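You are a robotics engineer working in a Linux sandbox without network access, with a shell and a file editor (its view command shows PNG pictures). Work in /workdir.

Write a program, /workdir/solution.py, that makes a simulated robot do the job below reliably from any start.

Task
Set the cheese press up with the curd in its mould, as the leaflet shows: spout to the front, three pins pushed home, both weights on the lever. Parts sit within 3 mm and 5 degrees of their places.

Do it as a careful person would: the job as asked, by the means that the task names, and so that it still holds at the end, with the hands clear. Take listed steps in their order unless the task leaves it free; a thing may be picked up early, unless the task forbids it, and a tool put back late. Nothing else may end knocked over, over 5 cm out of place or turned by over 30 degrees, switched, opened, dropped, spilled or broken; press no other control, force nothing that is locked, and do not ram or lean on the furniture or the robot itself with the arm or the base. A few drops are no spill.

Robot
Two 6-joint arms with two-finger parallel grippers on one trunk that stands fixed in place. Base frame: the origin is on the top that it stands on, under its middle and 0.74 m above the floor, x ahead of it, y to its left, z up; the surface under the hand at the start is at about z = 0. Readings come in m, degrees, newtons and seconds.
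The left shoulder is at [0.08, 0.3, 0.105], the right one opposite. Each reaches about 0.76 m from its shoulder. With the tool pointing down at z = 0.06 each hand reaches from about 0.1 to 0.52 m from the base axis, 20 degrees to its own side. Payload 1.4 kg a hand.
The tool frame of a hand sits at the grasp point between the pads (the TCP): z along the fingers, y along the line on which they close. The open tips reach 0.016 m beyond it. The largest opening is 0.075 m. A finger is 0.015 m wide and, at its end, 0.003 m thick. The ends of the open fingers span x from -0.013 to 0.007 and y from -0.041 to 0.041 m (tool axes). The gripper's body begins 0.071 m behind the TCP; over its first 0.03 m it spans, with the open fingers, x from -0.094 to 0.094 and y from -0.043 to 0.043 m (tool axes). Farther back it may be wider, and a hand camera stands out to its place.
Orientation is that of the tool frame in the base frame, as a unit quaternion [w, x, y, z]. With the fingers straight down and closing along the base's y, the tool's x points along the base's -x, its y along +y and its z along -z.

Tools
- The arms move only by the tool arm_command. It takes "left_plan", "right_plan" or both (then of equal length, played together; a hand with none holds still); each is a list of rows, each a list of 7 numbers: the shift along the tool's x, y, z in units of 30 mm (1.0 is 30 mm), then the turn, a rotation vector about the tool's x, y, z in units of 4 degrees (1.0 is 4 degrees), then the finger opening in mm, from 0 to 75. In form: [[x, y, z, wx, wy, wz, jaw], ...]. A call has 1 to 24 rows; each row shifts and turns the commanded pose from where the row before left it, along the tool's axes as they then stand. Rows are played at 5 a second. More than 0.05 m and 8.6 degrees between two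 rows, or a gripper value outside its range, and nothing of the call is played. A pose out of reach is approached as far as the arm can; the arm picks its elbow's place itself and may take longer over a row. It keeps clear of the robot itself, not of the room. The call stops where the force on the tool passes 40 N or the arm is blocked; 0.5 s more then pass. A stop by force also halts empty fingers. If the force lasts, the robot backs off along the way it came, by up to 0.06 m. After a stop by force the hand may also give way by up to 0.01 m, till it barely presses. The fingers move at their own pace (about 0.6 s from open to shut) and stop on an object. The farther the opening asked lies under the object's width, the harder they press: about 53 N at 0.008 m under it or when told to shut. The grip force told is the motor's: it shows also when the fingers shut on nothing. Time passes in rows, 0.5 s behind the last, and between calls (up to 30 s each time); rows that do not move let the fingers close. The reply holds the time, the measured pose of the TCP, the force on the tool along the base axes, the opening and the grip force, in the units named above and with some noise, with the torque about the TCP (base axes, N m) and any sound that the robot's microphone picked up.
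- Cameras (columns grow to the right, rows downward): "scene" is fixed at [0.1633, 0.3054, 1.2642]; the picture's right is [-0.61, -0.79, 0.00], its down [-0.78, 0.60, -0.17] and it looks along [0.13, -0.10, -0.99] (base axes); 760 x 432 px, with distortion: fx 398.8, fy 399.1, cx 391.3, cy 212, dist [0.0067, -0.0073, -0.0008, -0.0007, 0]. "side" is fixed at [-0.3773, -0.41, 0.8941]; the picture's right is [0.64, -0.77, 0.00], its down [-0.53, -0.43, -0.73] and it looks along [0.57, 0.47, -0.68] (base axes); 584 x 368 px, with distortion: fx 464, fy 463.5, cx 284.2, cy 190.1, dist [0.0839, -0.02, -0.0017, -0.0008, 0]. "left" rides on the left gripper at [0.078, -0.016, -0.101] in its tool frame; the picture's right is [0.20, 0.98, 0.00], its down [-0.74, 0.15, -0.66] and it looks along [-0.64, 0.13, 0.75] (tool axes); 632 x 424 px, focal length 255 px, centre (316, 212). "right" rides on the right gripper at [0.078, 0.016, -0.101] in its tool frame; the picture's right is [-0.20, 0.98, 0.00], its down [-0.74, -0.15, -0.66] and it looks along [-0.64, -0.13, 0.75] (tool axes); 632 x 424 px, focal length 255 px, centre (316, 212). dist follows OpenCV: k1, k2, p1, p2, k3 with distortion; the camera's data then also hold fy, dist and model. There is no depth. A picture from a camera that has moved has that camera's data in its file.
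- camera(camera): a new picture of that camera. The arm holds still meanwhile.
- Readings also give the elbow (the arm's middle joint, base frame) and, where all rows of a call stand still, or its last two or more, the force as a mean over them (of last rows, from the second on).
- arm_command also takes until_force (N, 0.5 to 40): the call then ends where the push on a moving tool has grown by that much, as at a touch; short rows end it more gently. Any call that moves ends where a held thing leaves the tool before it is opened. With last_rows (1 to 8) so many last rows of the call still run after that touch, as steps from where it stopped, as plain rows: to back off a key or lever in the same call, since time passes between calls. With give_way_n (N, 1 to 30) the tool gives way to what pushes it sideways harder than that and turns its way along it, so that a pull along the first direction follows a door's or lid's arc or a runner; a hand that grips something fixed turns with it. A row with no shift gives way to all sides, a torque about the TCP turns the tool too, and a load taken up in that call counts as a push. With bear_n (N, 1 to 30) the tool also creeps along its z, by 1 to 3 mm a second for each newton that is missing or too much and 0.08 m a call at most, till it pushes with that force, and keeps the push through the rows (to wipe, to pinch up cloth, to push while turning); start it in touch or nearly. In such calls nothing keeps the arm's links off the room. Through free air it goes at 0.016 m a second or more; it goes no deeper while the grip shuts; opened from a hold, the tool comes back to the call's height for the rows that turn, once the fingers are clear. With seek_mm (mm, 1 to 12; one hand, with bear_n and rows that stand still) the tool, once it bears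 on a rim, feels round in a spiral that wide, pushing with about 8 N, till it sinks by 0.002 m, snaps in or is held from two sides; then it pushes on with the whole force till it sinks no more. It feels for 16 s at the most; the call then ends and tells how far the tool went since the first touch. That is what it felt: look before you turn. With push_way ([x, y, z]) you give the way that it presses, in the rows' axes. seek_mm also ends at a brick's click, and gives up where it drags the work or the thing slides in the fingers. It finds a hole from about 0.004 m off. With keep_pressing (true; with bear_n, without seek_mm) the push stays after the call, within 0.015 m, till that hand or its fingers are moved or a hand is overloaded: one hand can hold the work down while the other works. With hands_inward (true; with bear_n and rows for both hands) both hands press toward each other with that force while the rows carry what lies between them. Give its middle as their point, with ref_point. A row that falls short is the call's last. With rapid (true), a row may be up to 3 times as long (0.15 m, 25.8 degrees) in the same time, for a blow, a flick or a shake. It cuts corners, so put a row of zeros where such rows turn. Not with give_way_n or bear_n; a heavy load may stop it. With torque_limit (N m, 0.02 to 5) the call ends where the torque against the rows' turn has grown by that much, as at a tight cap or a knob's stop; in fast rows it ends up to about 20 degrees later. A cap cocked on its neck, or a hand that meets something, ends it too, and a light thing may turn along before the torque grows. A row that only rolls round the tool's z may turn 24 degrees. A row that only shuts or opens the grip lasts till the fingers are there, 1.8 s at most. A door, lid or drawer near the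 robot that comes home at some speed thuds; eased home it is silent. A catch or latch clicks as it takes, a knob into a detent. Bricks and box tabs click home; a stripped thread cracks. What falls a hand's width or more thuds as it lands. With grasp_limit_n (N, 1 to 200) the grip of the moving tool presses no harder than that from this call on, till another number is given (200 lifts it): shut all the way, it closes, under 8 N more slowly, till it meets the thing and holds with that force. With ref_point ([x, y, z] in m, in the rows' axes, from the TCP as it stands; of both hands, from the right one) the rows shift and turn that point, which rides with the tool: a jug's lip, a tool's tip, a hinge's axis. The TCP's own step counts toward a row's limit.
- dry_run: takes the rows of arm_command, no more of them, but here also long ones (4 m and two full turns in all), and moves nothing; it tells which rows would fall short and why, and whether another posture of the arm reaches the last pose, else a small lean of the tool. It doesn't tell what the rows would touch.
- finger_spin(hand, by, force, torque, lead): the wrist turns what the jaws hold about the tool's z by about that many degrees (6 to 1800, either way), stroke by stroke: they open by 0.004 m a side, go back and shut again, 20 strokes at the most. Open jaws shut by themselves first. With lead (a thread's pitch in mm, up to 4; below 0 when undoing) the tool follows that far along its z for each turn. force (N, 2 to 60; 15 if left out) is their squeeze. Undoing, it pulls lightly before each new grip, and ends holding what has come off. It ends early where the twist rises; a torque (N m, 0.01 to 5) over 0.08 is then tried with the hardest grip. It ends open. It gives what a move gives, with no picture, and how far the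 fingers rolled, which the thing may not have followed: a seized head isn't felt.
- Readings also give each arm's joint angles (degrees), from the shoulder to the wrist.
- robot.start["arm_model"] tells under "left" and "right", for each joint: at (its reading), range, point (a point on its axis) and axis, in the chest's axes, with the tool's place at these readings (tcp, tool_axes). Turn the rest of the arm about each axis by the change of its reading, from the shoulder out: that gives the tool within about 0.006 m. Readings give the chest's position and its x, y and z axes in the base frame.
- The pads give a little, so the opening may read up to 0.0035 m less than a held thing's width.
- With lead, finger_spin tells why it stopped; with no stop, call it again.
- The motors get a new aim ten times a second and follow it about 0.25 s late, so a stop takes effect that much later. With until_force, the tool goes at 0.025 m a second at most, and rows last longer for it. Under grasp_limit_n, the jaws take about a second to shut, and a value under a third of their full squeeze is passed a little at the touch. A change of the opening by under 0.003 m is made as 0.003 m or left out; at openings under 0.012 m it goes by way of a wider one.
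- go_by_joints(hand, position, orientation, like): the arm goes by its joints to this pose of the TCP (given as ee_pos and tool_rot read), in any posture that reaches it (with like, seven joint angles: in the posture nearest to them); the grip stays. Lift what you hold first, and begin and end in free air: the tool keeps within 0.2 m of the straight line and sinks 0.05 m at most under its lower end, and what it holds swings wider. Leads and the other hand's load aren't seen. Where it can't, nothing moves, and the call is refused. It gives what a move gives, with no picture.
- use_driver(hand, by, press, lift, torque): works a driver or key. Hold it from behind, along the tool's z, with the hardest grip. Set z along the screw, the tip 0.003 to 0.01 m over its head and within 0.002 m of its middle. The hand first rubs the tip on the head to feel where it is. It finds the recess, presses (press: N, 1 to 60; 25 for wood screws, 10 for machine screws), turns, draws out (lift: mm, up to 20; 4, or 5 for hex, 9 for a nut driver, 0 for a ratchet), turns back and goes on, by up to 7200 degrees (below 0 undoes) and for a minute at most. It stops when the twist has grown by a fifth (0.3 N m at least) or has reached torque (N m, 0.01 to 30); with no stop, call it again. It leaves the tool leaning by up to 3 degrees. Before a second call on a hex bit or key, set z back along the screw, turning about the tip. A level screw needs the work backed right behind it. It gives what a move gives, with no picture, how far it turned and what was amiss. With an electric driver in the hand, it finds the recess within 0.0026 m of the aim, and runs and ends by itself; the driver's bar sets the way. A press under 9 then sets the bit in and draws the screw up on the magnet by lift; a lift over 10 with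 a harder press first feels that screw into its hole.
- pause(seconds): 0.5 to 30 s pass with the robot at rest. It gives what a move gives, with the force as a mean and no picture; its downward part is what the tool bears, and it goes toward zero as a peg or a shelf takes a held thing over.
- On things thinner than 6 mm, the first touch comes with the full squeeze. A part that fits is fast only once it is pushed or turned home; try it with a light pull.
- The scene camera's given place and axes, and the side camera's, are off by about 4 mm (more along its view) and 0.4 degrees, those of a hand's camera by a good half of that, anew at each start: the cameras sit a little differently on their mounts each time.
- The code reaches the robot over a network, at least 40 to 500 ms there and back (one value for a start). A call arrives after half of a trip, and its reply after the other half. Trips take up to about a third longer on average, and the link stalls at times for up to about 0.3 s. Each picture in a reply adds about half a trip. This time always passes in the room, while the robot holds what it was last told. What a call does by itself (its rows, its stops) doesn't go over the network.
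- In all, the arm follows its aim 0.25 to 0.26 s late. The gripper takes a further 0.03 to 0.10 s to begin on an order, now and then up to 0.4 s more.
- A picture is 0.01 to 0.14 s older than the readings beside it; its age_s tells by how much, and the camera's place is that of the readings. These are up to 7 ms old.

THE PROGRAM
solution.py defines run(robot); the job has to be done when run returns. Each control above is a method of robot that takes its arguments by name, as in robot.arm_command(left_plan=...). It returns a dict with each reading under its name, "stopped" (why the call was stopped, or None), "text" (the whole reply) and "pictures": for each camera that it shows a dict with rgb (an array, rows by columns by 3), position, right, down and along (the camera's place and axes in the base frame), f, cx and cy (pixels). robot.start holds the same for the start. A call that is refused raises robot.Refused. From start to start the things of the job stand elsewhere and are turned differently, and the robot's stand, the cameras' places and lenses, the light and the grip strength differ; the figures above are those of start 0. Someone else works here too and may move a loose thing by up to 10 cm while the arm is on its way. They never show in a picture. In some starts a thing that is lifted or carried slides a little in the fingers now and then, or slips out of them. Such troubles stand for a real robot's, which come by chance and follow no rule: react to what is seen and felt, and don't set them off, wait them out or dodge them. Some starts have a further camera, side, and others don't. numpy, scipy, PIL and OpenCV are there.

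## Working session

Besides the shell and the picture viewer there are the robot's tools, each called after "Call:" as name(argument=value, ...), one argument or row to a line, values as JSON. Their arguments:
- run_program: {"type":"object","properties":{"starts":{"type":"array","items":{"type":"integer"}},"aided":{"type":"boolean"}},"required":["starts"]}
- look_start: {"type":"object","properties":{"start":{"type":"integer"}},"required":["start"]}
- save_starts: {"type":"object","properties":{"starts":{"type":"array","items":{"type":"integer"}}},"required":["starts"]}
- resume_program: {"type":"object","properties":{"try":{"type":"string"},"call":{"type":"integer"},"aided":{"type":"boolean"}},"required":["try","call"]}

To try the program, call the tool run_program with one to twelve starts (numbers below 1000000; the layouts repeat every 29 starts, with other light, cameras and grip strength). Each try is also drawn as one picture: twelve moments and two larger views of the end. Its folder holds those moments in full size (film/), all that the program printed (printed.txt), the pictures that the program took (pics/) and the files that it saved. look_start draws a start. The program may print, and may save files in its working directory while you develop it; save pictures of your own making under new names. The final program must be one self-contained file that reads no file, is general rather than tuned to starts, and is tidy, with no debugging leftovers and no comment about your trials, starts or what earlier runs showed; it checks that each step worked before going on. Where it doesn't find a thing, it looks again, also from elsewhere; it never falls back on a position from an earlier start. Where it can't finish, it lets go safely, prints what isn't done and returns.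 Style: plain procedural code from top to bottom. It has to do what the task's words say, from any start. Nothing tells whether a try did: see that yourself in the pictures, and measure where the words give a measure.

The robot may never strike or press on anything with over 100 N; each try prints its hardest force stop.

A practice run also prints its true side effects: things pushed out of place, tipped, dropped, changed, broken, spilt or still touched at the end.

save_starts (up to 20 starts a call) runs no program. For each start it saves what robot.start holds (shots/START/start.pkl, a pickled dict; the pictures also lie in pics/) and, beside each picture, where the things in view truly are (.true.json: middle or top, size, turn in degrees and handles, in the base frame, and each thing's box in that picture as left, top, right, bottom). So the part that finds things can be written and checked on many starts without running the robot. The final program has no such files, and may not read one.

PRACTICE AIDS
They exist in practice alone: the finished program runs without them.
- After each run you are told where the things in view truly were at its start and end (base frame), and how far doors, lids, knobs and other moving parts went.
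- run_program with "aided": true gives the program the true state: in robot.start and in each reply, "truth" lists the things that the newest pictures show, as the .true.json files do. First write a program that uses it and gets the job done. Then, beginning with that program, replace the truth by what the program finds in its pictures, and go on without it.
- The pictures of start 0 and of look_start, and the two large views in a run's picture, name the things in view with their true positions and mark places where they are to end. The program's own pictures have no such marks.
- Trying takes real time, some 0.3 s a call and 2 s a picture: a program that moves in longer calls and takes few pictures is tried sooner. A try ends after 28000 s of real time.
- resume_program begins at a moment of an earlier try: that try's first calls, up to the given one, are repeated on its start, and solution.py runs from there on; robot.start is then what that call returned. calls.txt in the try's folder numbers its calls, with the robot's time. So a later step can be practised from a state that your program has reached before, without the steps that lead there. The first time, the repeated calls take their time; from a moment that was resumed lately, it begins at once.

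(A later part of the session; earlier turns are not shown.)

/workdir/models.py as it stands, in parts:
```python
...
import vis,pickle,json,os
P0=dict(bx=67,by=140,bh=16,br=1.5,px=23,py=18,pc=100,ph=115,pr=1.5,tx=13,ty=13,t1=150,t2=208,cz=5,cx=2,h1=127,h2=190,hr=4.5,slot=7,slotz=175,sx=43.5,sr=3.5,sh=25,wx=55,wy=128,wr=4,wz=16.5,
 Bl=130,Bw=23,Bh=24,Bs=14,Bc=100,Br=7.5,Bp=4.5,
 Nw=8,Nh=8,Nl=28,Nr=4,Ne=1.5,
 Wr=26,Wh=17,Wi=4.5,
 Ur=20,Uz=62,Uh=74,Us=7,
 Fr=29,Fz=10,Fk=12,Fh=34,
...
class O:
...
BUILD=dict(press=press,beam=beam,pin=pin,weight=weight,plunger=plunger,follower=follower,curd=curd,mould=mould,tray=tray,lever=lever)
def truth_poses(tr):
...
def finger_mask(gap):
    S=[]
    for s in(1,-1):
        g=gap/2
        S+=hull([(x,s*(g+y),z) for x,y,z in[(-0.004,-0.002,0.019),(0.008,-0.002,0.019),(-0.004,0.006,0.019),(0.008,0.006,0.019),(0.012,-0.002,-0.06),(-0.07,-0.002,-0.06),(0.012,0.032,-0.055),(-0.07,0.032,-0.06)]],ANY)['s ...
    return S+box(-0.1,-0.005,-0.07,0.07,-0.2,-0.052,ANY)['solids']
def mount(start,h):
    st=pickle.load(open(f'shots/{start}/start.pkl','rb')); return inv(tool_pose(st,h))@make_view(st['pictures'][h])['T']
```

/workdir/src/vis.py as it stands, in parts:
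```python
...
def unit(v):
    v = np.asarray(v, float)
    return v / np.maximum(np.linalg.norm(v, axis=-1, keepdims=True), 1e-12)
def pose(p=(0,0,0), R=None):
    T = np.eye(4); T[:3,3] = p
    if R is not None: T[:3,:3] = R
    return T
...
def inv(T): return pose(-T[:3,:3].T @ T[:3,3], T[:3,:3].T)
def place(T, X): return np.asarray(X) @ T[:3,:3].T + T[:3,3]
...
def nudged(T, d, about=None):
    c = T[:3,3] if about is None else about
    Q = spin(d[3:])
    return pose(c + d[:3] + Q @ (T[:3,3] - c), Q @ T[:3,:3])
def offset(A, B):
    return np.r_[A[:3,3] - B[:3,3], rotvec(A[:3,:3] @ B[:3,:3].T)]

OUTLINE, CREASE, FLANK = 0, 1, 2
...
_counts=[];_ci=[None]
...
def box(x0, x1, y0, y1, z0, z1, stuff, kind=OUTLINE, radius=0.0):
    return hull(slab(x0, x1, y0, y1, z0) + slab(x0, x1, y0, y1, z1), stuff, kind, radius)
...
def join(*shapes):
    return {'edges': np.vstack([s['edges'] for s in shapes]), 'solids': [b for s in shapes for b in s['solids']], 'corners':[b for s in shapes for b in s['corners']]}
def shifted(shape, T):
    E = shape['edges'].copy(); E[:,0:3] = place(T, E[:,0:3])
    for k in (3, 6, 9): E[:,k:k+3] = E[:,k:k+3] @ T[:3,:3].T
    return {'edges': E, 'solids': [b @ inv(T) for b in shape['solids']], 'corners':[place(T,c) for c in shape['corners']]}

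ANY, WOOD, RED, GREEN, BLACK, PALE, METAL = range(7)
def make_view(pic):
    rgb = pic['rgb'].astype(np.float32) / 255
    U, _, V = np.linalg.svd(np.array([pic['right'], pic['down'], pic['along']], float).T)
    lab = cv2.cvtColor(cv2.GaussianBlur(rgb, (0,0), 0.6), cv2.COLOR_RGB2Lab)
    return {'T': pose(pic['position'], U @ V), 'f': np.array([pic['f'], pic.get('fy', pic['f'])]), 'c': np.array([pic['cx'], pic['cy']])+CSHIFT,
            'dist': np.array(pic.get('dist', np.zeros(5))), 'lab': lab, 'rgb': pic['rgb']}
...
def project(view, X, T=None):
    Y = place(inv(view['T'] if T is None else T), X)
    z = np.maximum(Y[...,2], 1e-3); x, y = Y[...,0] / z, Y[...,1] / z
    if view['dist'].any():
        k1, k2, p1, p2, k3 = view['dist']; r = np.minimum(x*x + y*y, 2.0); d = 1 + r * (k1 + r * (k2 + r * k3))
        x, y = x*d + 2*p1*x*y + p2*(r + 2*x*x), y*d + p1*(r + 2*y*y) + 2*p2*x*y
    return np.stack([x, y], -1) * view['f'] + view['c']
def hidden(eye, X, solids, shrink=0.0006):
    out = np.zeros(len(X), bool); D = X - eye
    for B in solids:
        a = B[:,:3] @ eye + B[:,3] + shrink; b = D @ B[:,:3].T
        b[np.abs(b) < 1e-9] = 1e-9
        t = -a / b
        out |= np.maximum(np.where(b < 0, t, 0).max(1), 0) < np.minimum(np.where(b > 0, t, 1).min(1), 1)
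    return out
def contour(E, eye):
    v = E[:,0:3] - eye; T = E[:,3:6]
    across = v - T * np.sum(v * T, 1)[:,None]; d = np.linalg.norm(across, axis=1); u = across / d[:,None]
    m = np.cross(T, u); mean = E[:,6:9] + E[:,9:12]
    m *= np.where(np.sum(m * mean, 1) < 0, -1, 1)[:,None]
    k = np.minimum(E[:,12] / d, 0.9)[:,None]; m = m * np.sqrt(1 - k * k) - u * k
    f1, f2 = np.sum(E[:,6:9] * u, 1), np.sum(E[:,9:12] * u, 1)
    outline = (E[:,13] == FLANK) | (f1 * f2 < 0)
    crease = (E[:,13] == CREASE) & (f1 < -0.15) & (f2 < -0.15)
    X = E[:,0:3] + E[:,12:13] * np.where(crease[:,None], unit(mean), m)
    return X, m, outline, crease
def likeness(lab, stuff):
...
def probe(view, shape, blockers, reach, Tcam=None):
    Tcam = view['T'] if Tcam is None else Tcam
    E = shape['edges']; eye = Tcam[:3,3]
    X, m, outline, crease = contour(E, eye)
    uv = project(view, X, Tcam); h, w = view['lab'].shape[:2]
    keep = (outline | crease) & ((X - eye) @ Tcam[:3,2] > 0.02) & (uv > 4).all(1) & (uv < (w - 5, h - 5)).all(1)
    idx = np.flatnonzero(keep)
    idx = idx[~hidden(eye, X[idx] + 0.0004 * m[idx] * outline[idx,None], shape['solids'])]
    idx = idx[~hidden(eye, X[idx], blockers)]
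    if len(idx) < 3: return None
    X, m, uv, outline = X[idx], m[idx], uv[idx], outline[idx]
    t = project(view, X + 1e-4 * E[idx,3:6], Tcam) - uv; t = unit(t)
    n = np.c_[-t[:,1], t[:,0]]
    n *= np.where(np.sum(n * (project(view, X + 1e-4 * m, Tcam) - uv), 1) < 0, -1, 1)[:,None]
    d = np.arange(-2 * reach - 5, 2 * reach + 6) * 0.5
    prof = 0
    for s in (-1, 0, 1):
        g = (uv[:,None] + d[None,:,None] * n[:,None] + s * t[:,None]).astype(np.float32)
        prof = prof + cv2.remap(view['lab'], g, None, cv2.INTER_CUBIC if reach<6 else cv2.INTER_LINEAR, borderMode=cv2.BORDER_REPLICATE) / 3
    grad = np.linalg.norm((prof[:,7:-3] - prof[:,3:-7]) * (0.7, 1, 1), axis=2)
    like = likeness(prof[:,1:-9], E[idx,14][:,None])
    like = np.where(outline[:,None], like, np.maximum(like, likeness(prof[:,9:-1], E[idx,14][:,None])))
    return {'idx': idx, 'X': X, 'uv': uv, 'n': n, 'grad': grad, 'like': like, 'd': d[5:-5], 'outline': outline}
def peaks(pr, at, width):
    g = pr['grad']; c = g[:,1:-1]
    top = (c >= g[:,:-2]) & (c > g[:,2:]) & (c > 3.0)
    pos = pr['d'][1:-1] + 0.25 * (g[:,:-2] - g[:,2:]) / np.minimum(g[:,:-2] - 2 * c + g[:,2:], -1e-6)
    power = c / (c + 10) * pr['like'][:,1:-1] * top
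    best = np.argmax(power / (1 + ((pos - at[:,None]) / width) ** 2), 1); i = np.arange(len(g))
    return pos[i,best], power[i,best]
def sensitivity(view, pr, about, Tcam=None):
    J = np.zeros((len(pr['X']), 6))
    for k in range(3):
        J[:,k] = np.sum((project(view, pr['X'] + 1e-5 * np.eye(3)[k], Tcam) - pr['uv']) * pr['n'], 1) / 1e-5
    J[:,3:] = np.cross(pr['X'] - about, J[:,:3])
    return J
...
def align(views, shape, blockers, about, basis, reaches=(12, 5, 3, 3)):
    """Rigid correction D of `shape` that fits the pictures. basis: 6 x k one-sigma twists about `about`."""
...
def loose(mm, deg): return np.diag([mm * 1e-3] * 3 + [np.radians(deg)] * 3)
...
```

View /workdir/v/a.png

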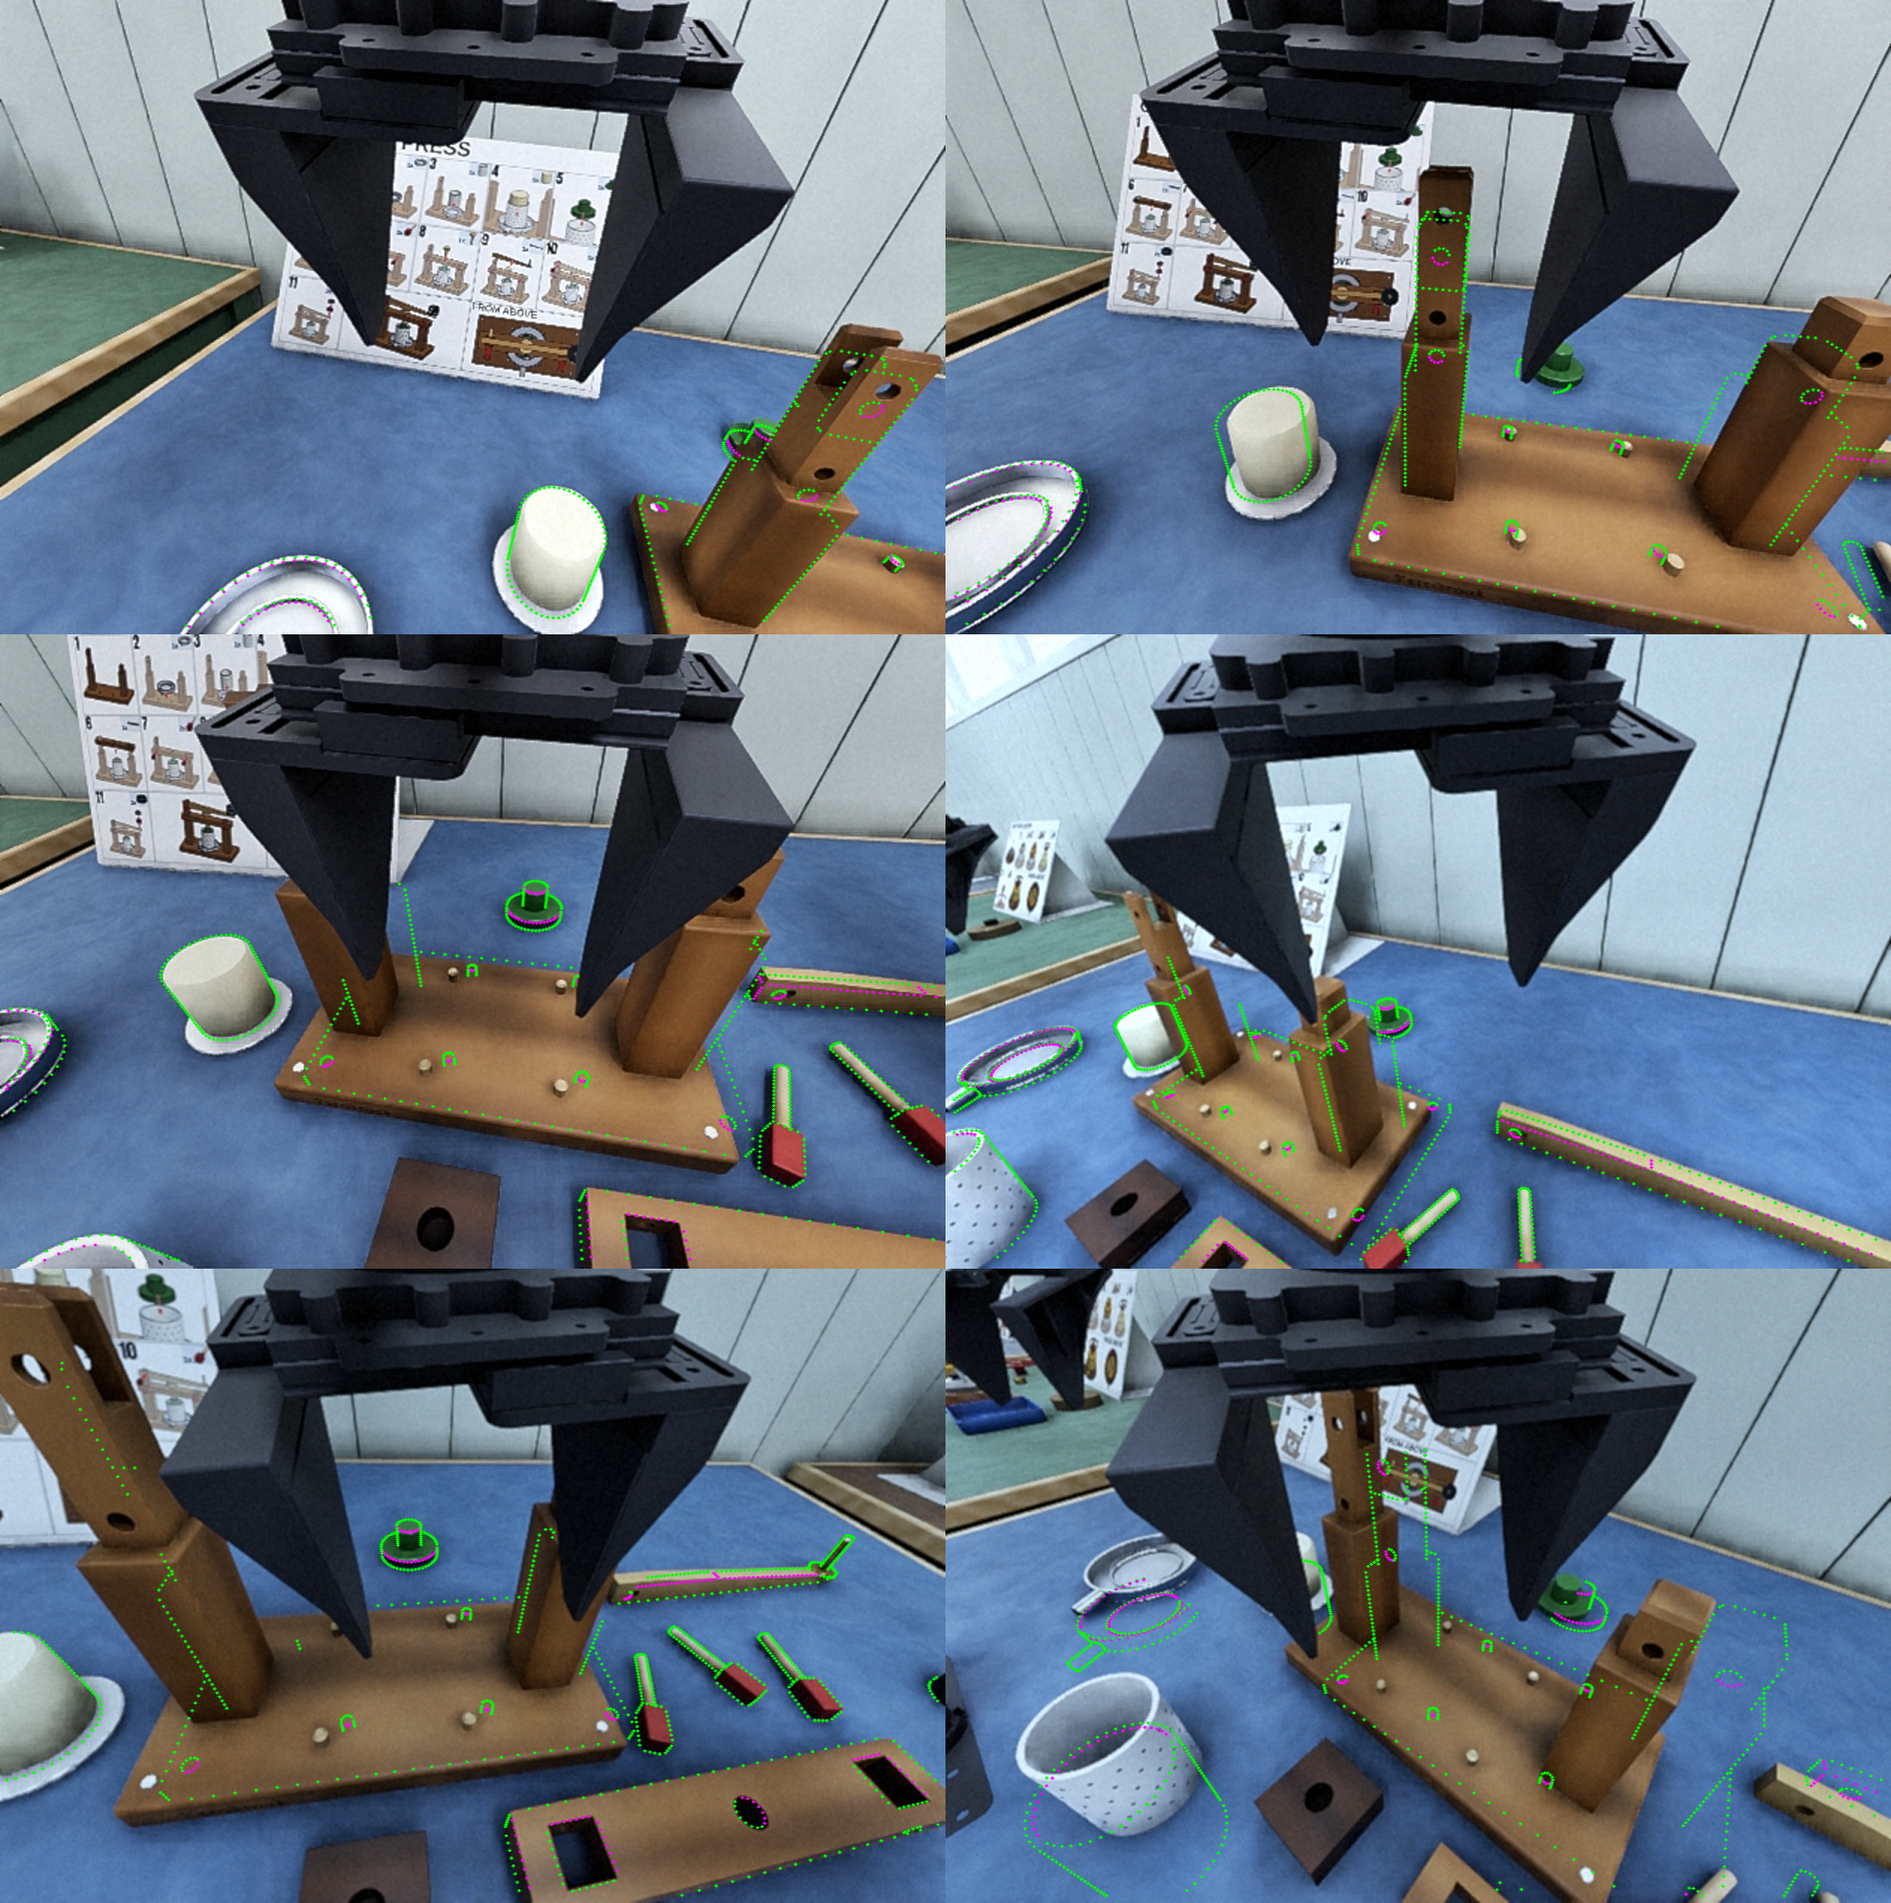

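```bash
cd /workdir; python3 - <<'E'
import re
s=open('models.py').read()
s=s.replace("ph=115","ph=127").replace("t1=150,t2=208","t1=161,t2=222").replace("h1=127,h2=190","h1=139,h2=203").replace("slotz=175","slotz=188")
s=s.replace("(0.012,-0.002,-0.06),(-0.07,-0.002,-0.06),(0.012,0.032,-0.055),(-0.07,0.032,-0.06)","(0.012,-0.002,-0.05),(-0.035,-0.002,-0.06),(0.012,0.026,-0.05),(-0.035,0.026,-0.06)").replace("box(-0.1,-0.005,-0.07,0.07,-0.2,-0.052,ANY)","box(-0.1,-0.005,-0.06,0.06,-0.2,-0.06,ANY)")
open('models.py','w').write(s)
E
cat > ba.py <<'E'
from models import *
import scipy.sparse as sp, scipy.sparse.linalg as spl, sys
np.set_printoptions(precision=2,suppress=True,linewidth=160)
RUNS={8:'runs/005_start8',3:'runs/005_start3',16:'runs/005_start16'}
def build(P):
    vis._counts.clear(); vis._ci[0]=None; p=O(P); SH={}; CN={}
    for k,f in BUILD.items():
        vis._counts.clear(); SH[k]=f(p); CN[k]=list(vis._counts)
    return SH,CN
def rebuild(k,P,CN):
    vis._counts[:]=CN[k]; vis._ci[0]=0; s=BUILD[k](O(P)); vis._ci[0]=None; return s
def owner(n):
    return {'B':'beam','N':'pin','W':'weight','U':'plunger','F':'follower','C':'curd','M':'mould','T':'tray','L':'lever'}.get(n[0],'press')
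P=dict(P0); SH,CN=build(P)
if os.path.exists('ba.pkl') and 'fresh' not in sys.argv: D=pickle.load(open('ba.pkl','rb'))
else: D=None
objs=[];views=[]
for s,d in RUNS.items():
    log=pickle.load(open(d+'/log.pkl','rb'))
    tr=max([r['truth'] for r in log],key=len); ids=[]
    for n,T in [('press',pose((0.366,0.022,0)))]+truth_poses(tr): ids.append(len(objs)); objs.append([n,T.copy(),T.copy()])
    for i,r in enumerate(log):
        h=list(r['pictures'])[0]; v=make_view(r['pictures'][h]); v['ids']=ids; v['h']=h; v['s']=s; v['i']=i; v['T0']=v['T'].copy()
        if h in('left','right'): v['M']=mount(s,h); v['tm']=finger_mask(0.075)
        else: v['tm']=[]; v['M']=np.eye(4)
        views.append(v)
def masks(v): return [b@inv(v['T']@inv(v['M'])) for b in v['tm']]
if D:
    for o,T in zip(objs,D['objs']): o[1]=T
    for v,T in zip(views,D['views']): v['T']=T
def realign():
  for v in views:
    W=join(*[shifted(SH[objs[j][0]],objs[j][1]) for j in v['ids']]); best=None
    starts=[v['T']]
    if v['tm']:
        mates=[u for u in views if u['s']==v['s'] and u['h']==v['h'] and u.get('share',0)>0.45]
        starts+=[v['T0']]+[v['T0']@inv(u['T0'])@u['T'] for u in sorted(mates,key=lambda u:np.linalg.norm(u['T0']-v['T0']))[:2]]
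    for T in starts:
        v['T']=T; v['mask']=masks(v)
        f=align([v],W,[],(T@inv(v['M']))[:3,3],loose(6,2.5) if v['tm'] else loose(3,0.4),(36,14,7,4,3) if v['tm'] else (7,4,3))
        if best is None or f['count']>best[0]: best=(f['count'],inv(f['D'])@T,f['share'])
        if f['share']>0.6: break
    v['T']=best[1]; v['share']=best[2]
if not D or 'realign' in sys.argv: realign(); realign()
FIX=['Bl','Bw','Bh','Wr','Wh','Ur','Uh','Fr','Fh','Mr','Mh','Ch','Lk','Th','Tr','Cr','Nw','Nh'] if 'free' not in sys.argv else ['Bl','Bh','Lk']
names=[n for n in P if n not in FIX]
for reach,width in ((6,2),(5,1.5),(4,1),(3,0.7),(3,0.6),(3,0.5)):
    SH,CN=build(P)
    dE={}
    for n in names:
        Q=dict(P);Q[n]+=0.01; dE[n]=rebuild(owner(n),Q,CN)['edges']
    nP=len(names); N=nP+6*len(views)+3*len(objs); H=np.zeros((N,N)); g=np.zeros(N); tot=[]
    for iv,v in enumerate(views):
        shp={j:shifted(SH[objs[j][0]],objs[j][1]) for j in v['ids']}; allr=[]
        for j in v['ids']:
            pr=probe(v,shp[j],masks(v)+[b for k in shp if k!=j for b in shp[k]['solids']],reach)
            if not pr: continue
            pos,pw=peaks(pr,np.zeros(len(pr['idx'])),1.5*width); w=pw/(1+(pos/width)**2)**2; allr.append(np.c_[pos,pw])
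            if v.get('share',1)<0.3: continue
            Jc=-sensitivity(v,pr,v['T'][:3,3]); Jo=sensitivity(v,pr,objs[j][1][:3,3])[:,[0,1,5]]
            cols=[nP+6*iv+k for k in range(6)]+[nP+6*len(views)+3*j+k for k in range(3)]; Js=[Jc,Jo]
            eye=place(inv(objs[j][1]),v['T'][:3,3])
            for a,n in enumerate(names):
                if owner(n)==objs[j][0]:
                    X=place(objs[j][1],contour(dE[n][pr['idx']],eye)[0]); c=np.sum((project(v,X)-pr['uv'])*pr['n'],1)/0.01; c[np.abs(c)>15]=0
                    Js.append(c[:,None]); cols.append(a)
            J=np.hstack(Js); H[np.ix_(cols,cols)]+=(J.T*w)@J; g[cols]+=J.T@(w*pos)
        if allr:
            a=np.vstack(allr); ok=(np.abs(a[:,0])<1)&(a[:,1]>0.15); v['share']=ok.mean(); tot.append(a[ok,0])
    pri=np.r_[np.full(nP,1/1.5**2),np.tile([1/0.005**2]*3+[1/0.03**2]*3,len(views))]
    for j,o in enumerate(objs):
        wgt=np.array([1/0.0006**2]*2+[1/0.01**2]) if o[0] not in('press','tray','lever') else np.array([1/0.01**2]*2+[1/0.05**2])
        pri=np.r_[pri,wgt]; g[nP+6*len(views)+3*j:][:3]+=wgt*offset(o[2],o[1])[[0,1,5]]
    H+=np.diag(pri); d=np.linalg.solve(H,g)
    for a,n in enumerate(names): P[n]+=d[a]
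    for iv,v in enumerate(views): v['T']=nudged(v['T'],d[nP+6*iv:][:6])
    for j,o in enumerate(objs): e=d[nP+6*len(views)+3*j:][:3]; o[1]=nudged(o[1],np.array([e[0],e[1],0,0,0,e[2]]))
print('rms',np.concatenate(tot).std(),'share',np.mean([v['share'] for v in views]),'low',sum(v['share']<0.4 for v in views))
print(' '.join(f'{n}={P[n]:.1f}' for n in P))
for o in objs:
    if o[0] in('press','tray','lever'): print(o[0],offset(o[1],o[2])*[1000,1000,1000,57.3,57.3,57.3])
json.dump(P,open('params.json','w'))
pickle.dump({'objs':[o[1] for o in objs],'names':[o[0] for o in objs],'views':[v['T'] for v in views],'meta':[{k:v[k] for k in('h','s','i','T0','M','share','ids')} for v in views]},open('ba.pkl','wb'))
E
time python3 ba.py fresh; python3 ba.py realign
```

```text
rms 0.43430347410458436 share 0.6585486449933767 low 0
bx=63.6 by=140.6 bh=21.6 br=4.6 px=22.2 py=17.9 pc=100.3 ph=130.4 pr=0.7 tx=12.3 ty=12.1 t1=163.4 t2=223.9 cz=2.4 cx=1.7 h1=141.2 h2=204.6 hr=4.2 slot=7.7 slotz=189.4 sx=43.0 sr=3.6 sh=28.3 wx=54.9 wy=128.0 wr=3.4 wz=18.3 Bl=130.0 Bw=23.0 Bh=24.0 Bs=12.8 Bc=100.2 Br=8.0 Bp=4.8 Nw=8.0 Nh=8.0 Nl=28.2 Nr=3.9 Ne=4.2 Wr=26.0 Wh=17.0 Wi=4.7 Ur=20.0 Uz=60.4 Uh=74.0 Us=7.6 Fr=29.0 Fz=10.5 Fk=13.4 Fh=34.0 Cr=29.0 Cr0=28.3 Ch=58.0 Ce=3.9 Mr=33.0 Mi=29.7 Mh=78.0 Tr=56.0 Ti=55.2 Tr0=52.1 Th=18.0 Tq=35.9 Tqi=33.8 Tqz=6.0 Tw=5.6 Tz=8.4 L0=133.4 L1=134.6 Lw=7.4 Lh=21.6 Lk=20.0 Lt=9.6 Lx=117.2 Lz=6.6 Lp=124.7 Lr=3.4 Ld=11.1 Ldz=13.8 Lph=53.0
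press [-4.77 -1.    0.    0.    0.    0.29]
tray [-0.33  0.43  0.    0.    0.   -0.87]
lever [ 1.01  2.2   0.    0.    0.   -0.14]
press [-5.09 -0.74  0.    0.    0.    0.04]
tray [-0.33 -0.58  0.    0.    0.    0.66]
lever [ 0.47  2.9   0.    0.    0.   -0.44]
press [-4.52 -0.8   0.    0.    0.    0.09]
tray [-0.88  0.19  0.    0.    0.    0.4 ]
lever [ 3.53  1.54  0.    0.    0.   -0.42]
rms 0.40045756997630955 share 0.7665459466933711 low 0
bx=61.3 by=140.3 bh=22.4 br=5.8 px=22.3 py=17.7 pc=100.2 ph=133.0 pr=0.9 tx=12.5 ty=11.8 t1=164.9 t2=224.9 cz=2.3 cx=1.8 h1=143.9 h2=205.4 hr=4.3 slot=7.7 slotz=190.2 sx=42.9 sr=3.9 sh=30.4 wx=54.9 wy=128.0 wr=3.4 wz=18.3 Bl=130.0 Bw=23.0 Bh=24.0 Bs=12.8 Bc=100.2 Br=8.1 Bp=5.8 Nw=8.0 Nh=8.0 Nl=28.1 Nr=4.0 Ne=4.0 Wr=26.0 Wh=17.0 Wi=4.8 Ur=20.0 Uz=60.2 Uh=74.0 Us=7.6 Fr=29.0 Fz=10.7 Fk=13.6 Fh=34.0 Cr=29.0 Cr0=28.3 Ch=58.0 Ce=4.7 Mr=33.0 Mi=29.7 Mh=78.0 Tr=56.0 Ti=56.0 Tr0=52.5 Th=18.0 Tq=35.7 Tqi=33.5 Tqz=5.4 Tw=6.1 Tz=10.0 L0=128.7 L1=140.8 Lw=7.4 Lh=23.0 Lk=20.0 Lt=9.3 Lx=110.3 Lz=3.9 Lp=129.3 Lr=3.4 Ld=11.0 Ldz=14.4 Lph=53.4
press [-7.79 -1.46  0.    0.    0.    0.03]
tray [-0.16  0.41  0.    0.    0.   -0.04]
lever [ 0.67  7.08  0.    0.    0.   -0.09]
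press [-7.77 -1.33  0.    0.    0.    0.02]
tray [-0.19 -0.12  0.    0.    0.    0.53]
lever [-0.8   7.6   0.    0.    0.   -0.51]
press [-7.44 -1.44  0.    0.    0.   -0.01]
tray [-0.91  0.06  0.    0.    0.    0.31]
lever [ 6.26  5.97  0.    0.    0.   -0.62]
real	2m19.680s
user	4m4.711s
sys	0m1.619s
```

```bash
cd /workdir; cat > show.py <<'E'
from models import *
import sys
D=pickle.load(open('ba.pkl','rb')); p=O(P0); SH={k:f(p) for k,f in BUILD.items()}
RUNS={8:'runs/005_start8',3:'runs/005_start3',16:'runs/005_start16'}
logs={s:pickle.load(open(d+'/log.pkl','rb')) for s,d in RUNS.items()}
def crops(name,X,rad,n,skip=0,size=380):
    c=[]
    for T,m in zip(D['views'],D['meta']):
        if m['h'] not in('left','right'): continue
        for j in m['ids']:
            if D['names'][j]!=name: continue
            Y=place(D['objs'][j],X); Z=place(inv(T),Y); 
            if Z[2]<0.03: continue
            uv=Z[:2]/Z[2]*255+(316,212); r=rad*255/Z[2]
            if not(r*.6<uv[0]<632-r*.6 and r*.6<uv[1]<424-r*.6): continue
            mk=[b@inv(T@inv(m['M'])) for b in finger_mask(0.075)]
            if hidden(T[:3,3],Y[None]+np.array([[0,0,0],[0,rad/2,0],[0,-rad/2,0]]),mk).any(): continue
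            c.append((np.linalg.norm(Z),T,m,j,uv,r,mk))
    c.sort(key=lambda a:a[0]); out=[]
    for d,T,m,j,uv,r,mk in c[skip::2][:n]:
        v=make_view(logs[m['s']][m['i']]['pictures'][m['h']]); v['T']=T
        s=size/(2*r); A=np.array([[-s,0,s*(uv[0]+r)],[0,-s,s*(uv[1]+r)]])
        im=cv2.warpAffine(v['rgb'][...,::-1].copy(),A,(size,size),flags=cv2.INTER_CUBIC); im=(255*(im/255)**0.75).astype(np.uint8)
        pr=probe(v,shifted(SH[name],D['objs'][j]),mk,2)
        if pr:
            for q,o in zip(pr['uv']@A[:,:2].T+A[:,2],pr['outline']): cv2.circle(im,tuple((q*16).astype(int)),16,(0,255,0) if o else (255,0,255),-1,cv2.LINE_AA,4)
        out.append(im)
    while len(out)<n: out.append(np.zeros((size,size,3),np.uint8))
    return np.hstack(out)
if __name__=='__main__':
    rows=[crops(*a) for a in eval(sys.argv[1])]
    cv2.imwrite('v/a.png',np.vstack(rows))
E
python3 show.py "[('press',(0,0.1,0.2),0.035,4),('press',(0,-0.1,0.14),0.035,4),('press',(-0.05,-0.11,0.02),0.05,4)]"
```

```text
(no output)
```

View /workdir/v/a.png

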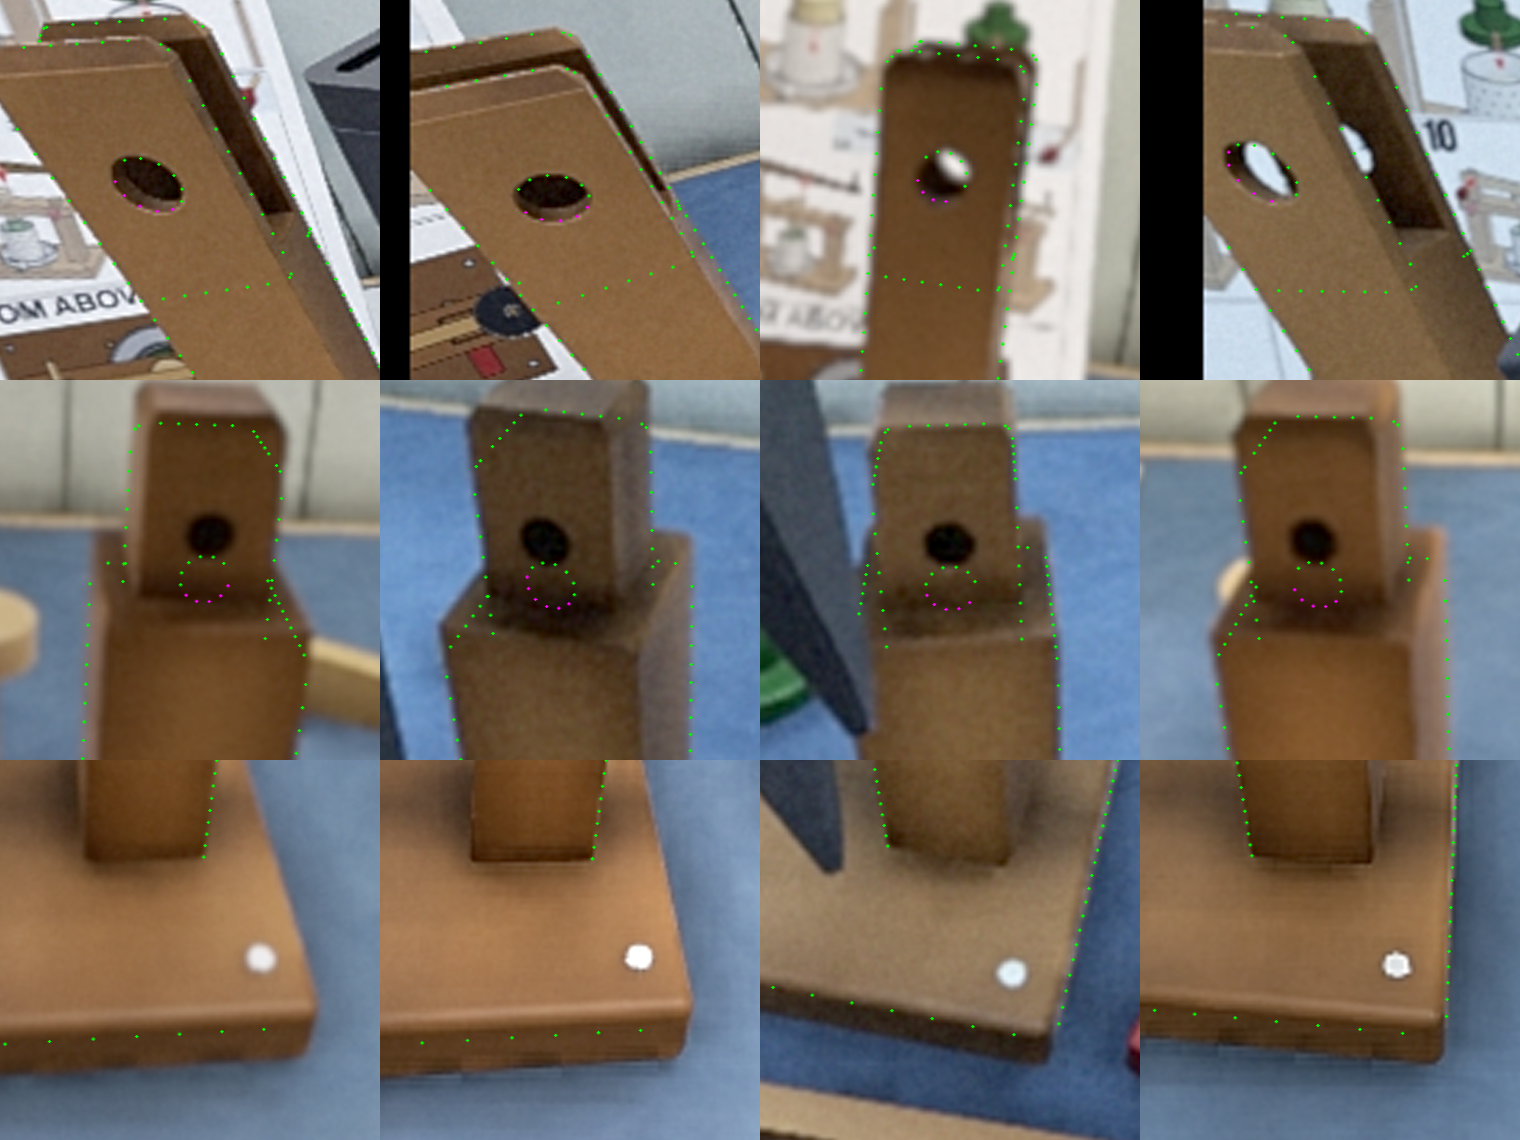

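```bash
cd /workdir; python3 - <<'E'
import json,pickle,numpy as np
s=open('src/vis.py').read()
s=s.replace("X[idx] + 0.0004 * m[idx] * outline[idx,None]","X[idx] + m[idx] * (outline * (0.0004 + 0.42 * E[:,12] * (E[:,13] != FLANK)))[idx,None]")
s=s.replace("unit(mean), m)\n","unit(mean), m)\n")
open('src/vis.py','w').write(s)
P=json.load(open('params.json'))
P.update(bx=67,bh=20,br=2,ph=138,pr=1.5,h1=150,t1=171,wz=20.4,sh=30,cz=4,cx=2.5,t2=226,slotz=192,Ne=2,Ce=2,L0=136,L1=130,Lw=7,Lh=22,Lt=12,Lx=120,Lz=11,Lp=124,Ld=12,Ldz=15,Lph=55,Bp=4.5,Ti=54.5)
json.dump(P,open('params.json','w'))
D=pickle.load(open('ba.pkl','rb'))
for n,T in zip(D['names'],D['objs']):
    if n=='press': T[0,3]=0.357
from models import *
k=0
for s in (8,3,16):
    log=pickle.load(open(f'runs/005_start{s}/log.pkl','rb')); tr=max([r['truth'] for r in log],key=len); k+=1
    for n,T in truth_poses(tr):
        if n=='lever': D['objs'][k]=T
        k+=1
pickle.dump(D,open('ba.pkl','wb'))
E
sed -i "s/FIX=\['Bl'/FIX=['br','pr','Ne','L0','Ld','Lph','Bl'/" ba.py; export OMP_NUM_THREADS=1; python3 ba.py >/dev/null; python3 ba.py; python3 show.py "[('press',(0,-0.1,0.15),0.035,4),('press',(-0.05,-0.11,0.02),0.05,4),('lever',(0,0.1,0.01),0.05,4),('lever',(0,-0.11,0.02),0.05,4)]"
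```

```text
rms 0.38088038601637786 share 0.8246827723622213 low 0
bx=67.0 by=139.5 bh=21.6 br=2.0 px=22.6 py=17.7 pc=100.2 ph=140.0 pr=1.5 tx=12.7 ty=11.7 t1=173.2 t2=225.0 cz=2.7 cx=1.8 h1=152.3 h2=205.6 hr=4.1 slot=7.6 slotz=191.3 sx=42.9 sr=3.9 sh=30.5 wx=54.1 wy=127.3 wr=3.5 wz=22.9 Bl=130.0 Bw=23.0 Bh=24.0 Bs=12.7 Bc=100.2 Br=8.1 Bp=6.7 Nw=8.0 Nh=8.0 Nl=27.5 Nr=4.0 Ne=2.0 Wr=26.0 Wh=17.0 Wi=4.7 Ur=20.0 Uz=60.3 Uh=74.0 Us=7.6 Fr=29.0 Fz=10.7 Fk=13.6 Fh=34.0 Cr=29.0 Cr0=28.4 Ch=58.0 Ce=4.8 Mr=33.0 Mi=29.7 Mh=78.0 Tr=56.0 Ti=56.1 Tr0=53.0 Th=18.0 Tq=35.9 Tqi=33.4 Tqz=5.1 Tw=5.0 Tz=13.4 L0=136.0 L1=133.3 Lw=7.3 Lh=23.0 Lk=20.0 Lt=9.4 Lx=117.9 Lz=3.6 Lp=122.2 Lr=3.3 Ld=12.0 Ldz=14.1 Lph=55.0
press [-7.9  -1.44  0.    0.    0.    0.  ]
tray [-0.16  0.67  0.    0.    0.    0.45]
lever [ 0.99 -0.14  0.    0.    0.   -0.19]
press [-8.04 -1.35  0.    0.    0.   -0.01]
tray [-0.46 -0.22  0.    0.    0.   -0.46]
lever [ 1.47  0.7   0.    0.    0.   -0.59]
press [-7.68 -1.24  0.    0.    0.    0.  ]
tray [-1.17 -0.12  0.    0.    0.    0.58]
lever [ 2.83 -0.39  0.    0.    0.   -0.62]
```

View /workdir/v/a.png

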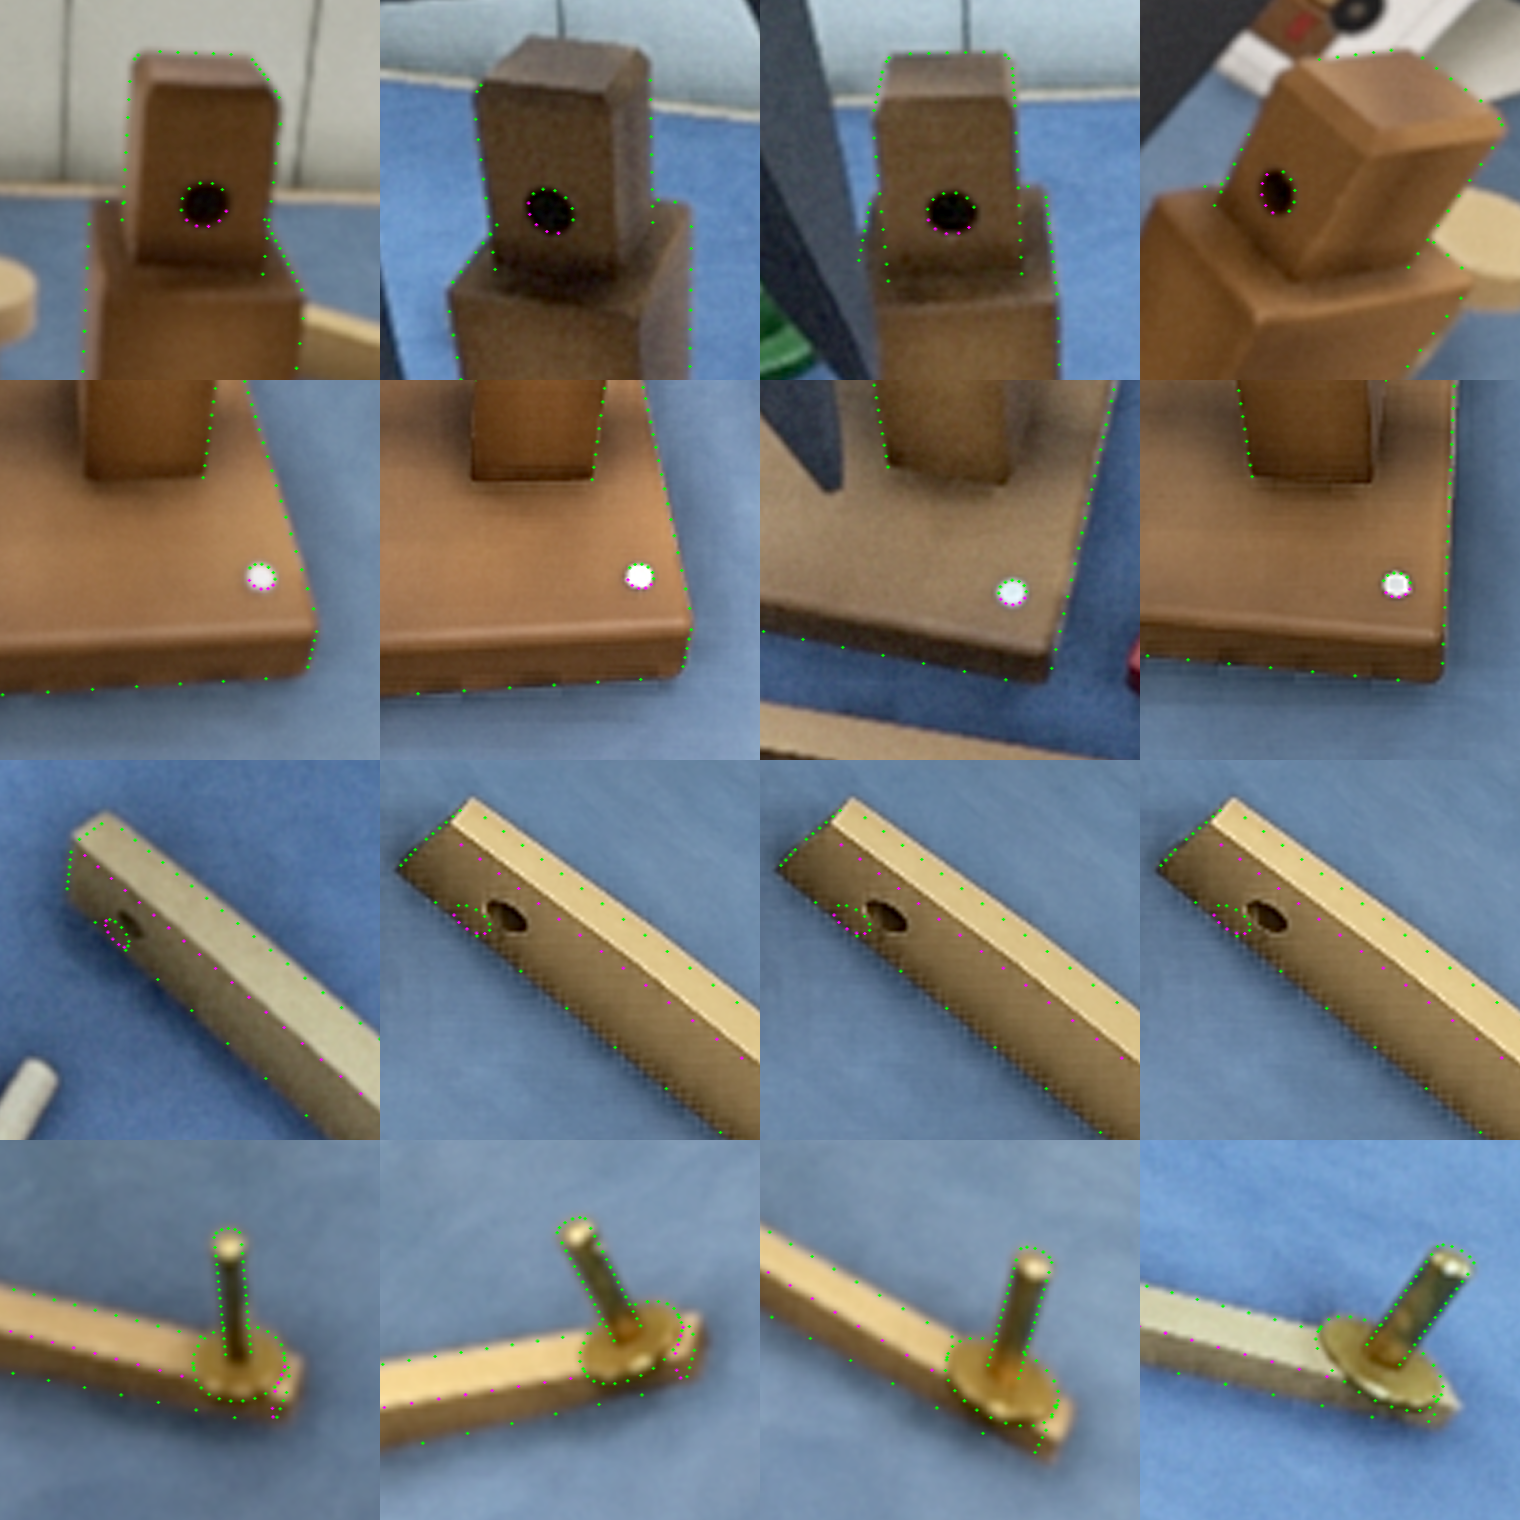

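```bash
cd /workdir; python3 - <<'E'
import json,pickle
P=json.load(open('params.json'))
P.update(Lw=6,Lh=24,Lt=12,Lx=111,Lz=12,L1=136,Ldz=15,Lk=30,Bp=4.5,Ti=54.5,Tz=8,Tw=6)
json.dump(P,open('params.json','w'))
s=open('ba.py').read().replace("'Ch','Lk',","'Ch',"); open('ba.py','w').write(s)
E
export OMP_NUM_THREADS=1; python3 ba.py | head -2 | cut -c200-; python3 show.py "[('lever',(0,0.09,0.01),0.06,4,0,300),('tray',(-0.02,0,0.01),0.07,4,0,300),('curd',(0,0,0.03),0.05,4,0,300),('plunger',(0,0,0.037),0.045,4,6,300),('pin',(0,0,0),0.045,4,0,300)]"
```

```text
y=127.3 wr=3.5 wz=22.8 Bl=130.0 Bw=23.0 Bh=24.0 Bs=12.7 Bc=100.2 Br=8.1 Bp=5.6 Nw=8.0 Nh=8.0 Nl=27.5 Nr=4.0 Ne=2.0 Wr=26.0 Wh=17.0 Wi=4.7 Ur=20.0 Uz=60.3 Uh=74.0 Us=7.6 Fr=29.0 Fz=10.7 Fk=13.6 Fh=34.0 Cr=29.0 Cr0=28.4 Ch=58.0 Ce=4.8 Mr=33.0 Mi=29.7 Mh=78.0 Tr=56.0 Ti=56.1 Tr0=53.0 Th=18.0 Tq=36.2 Tqi=33.4 Tqz=5.0 Tw=6.9 Tz=10.2 L0=136.0 L1=136.5 Lw=7.1 Lh=25.3 Lk=35.6 Lt=8.8 Lx=113.6 Lz=12.2 Lp=121.9 Lr=3.3 Ld=12.0 Ldz=14.2 Lph=55.0
```

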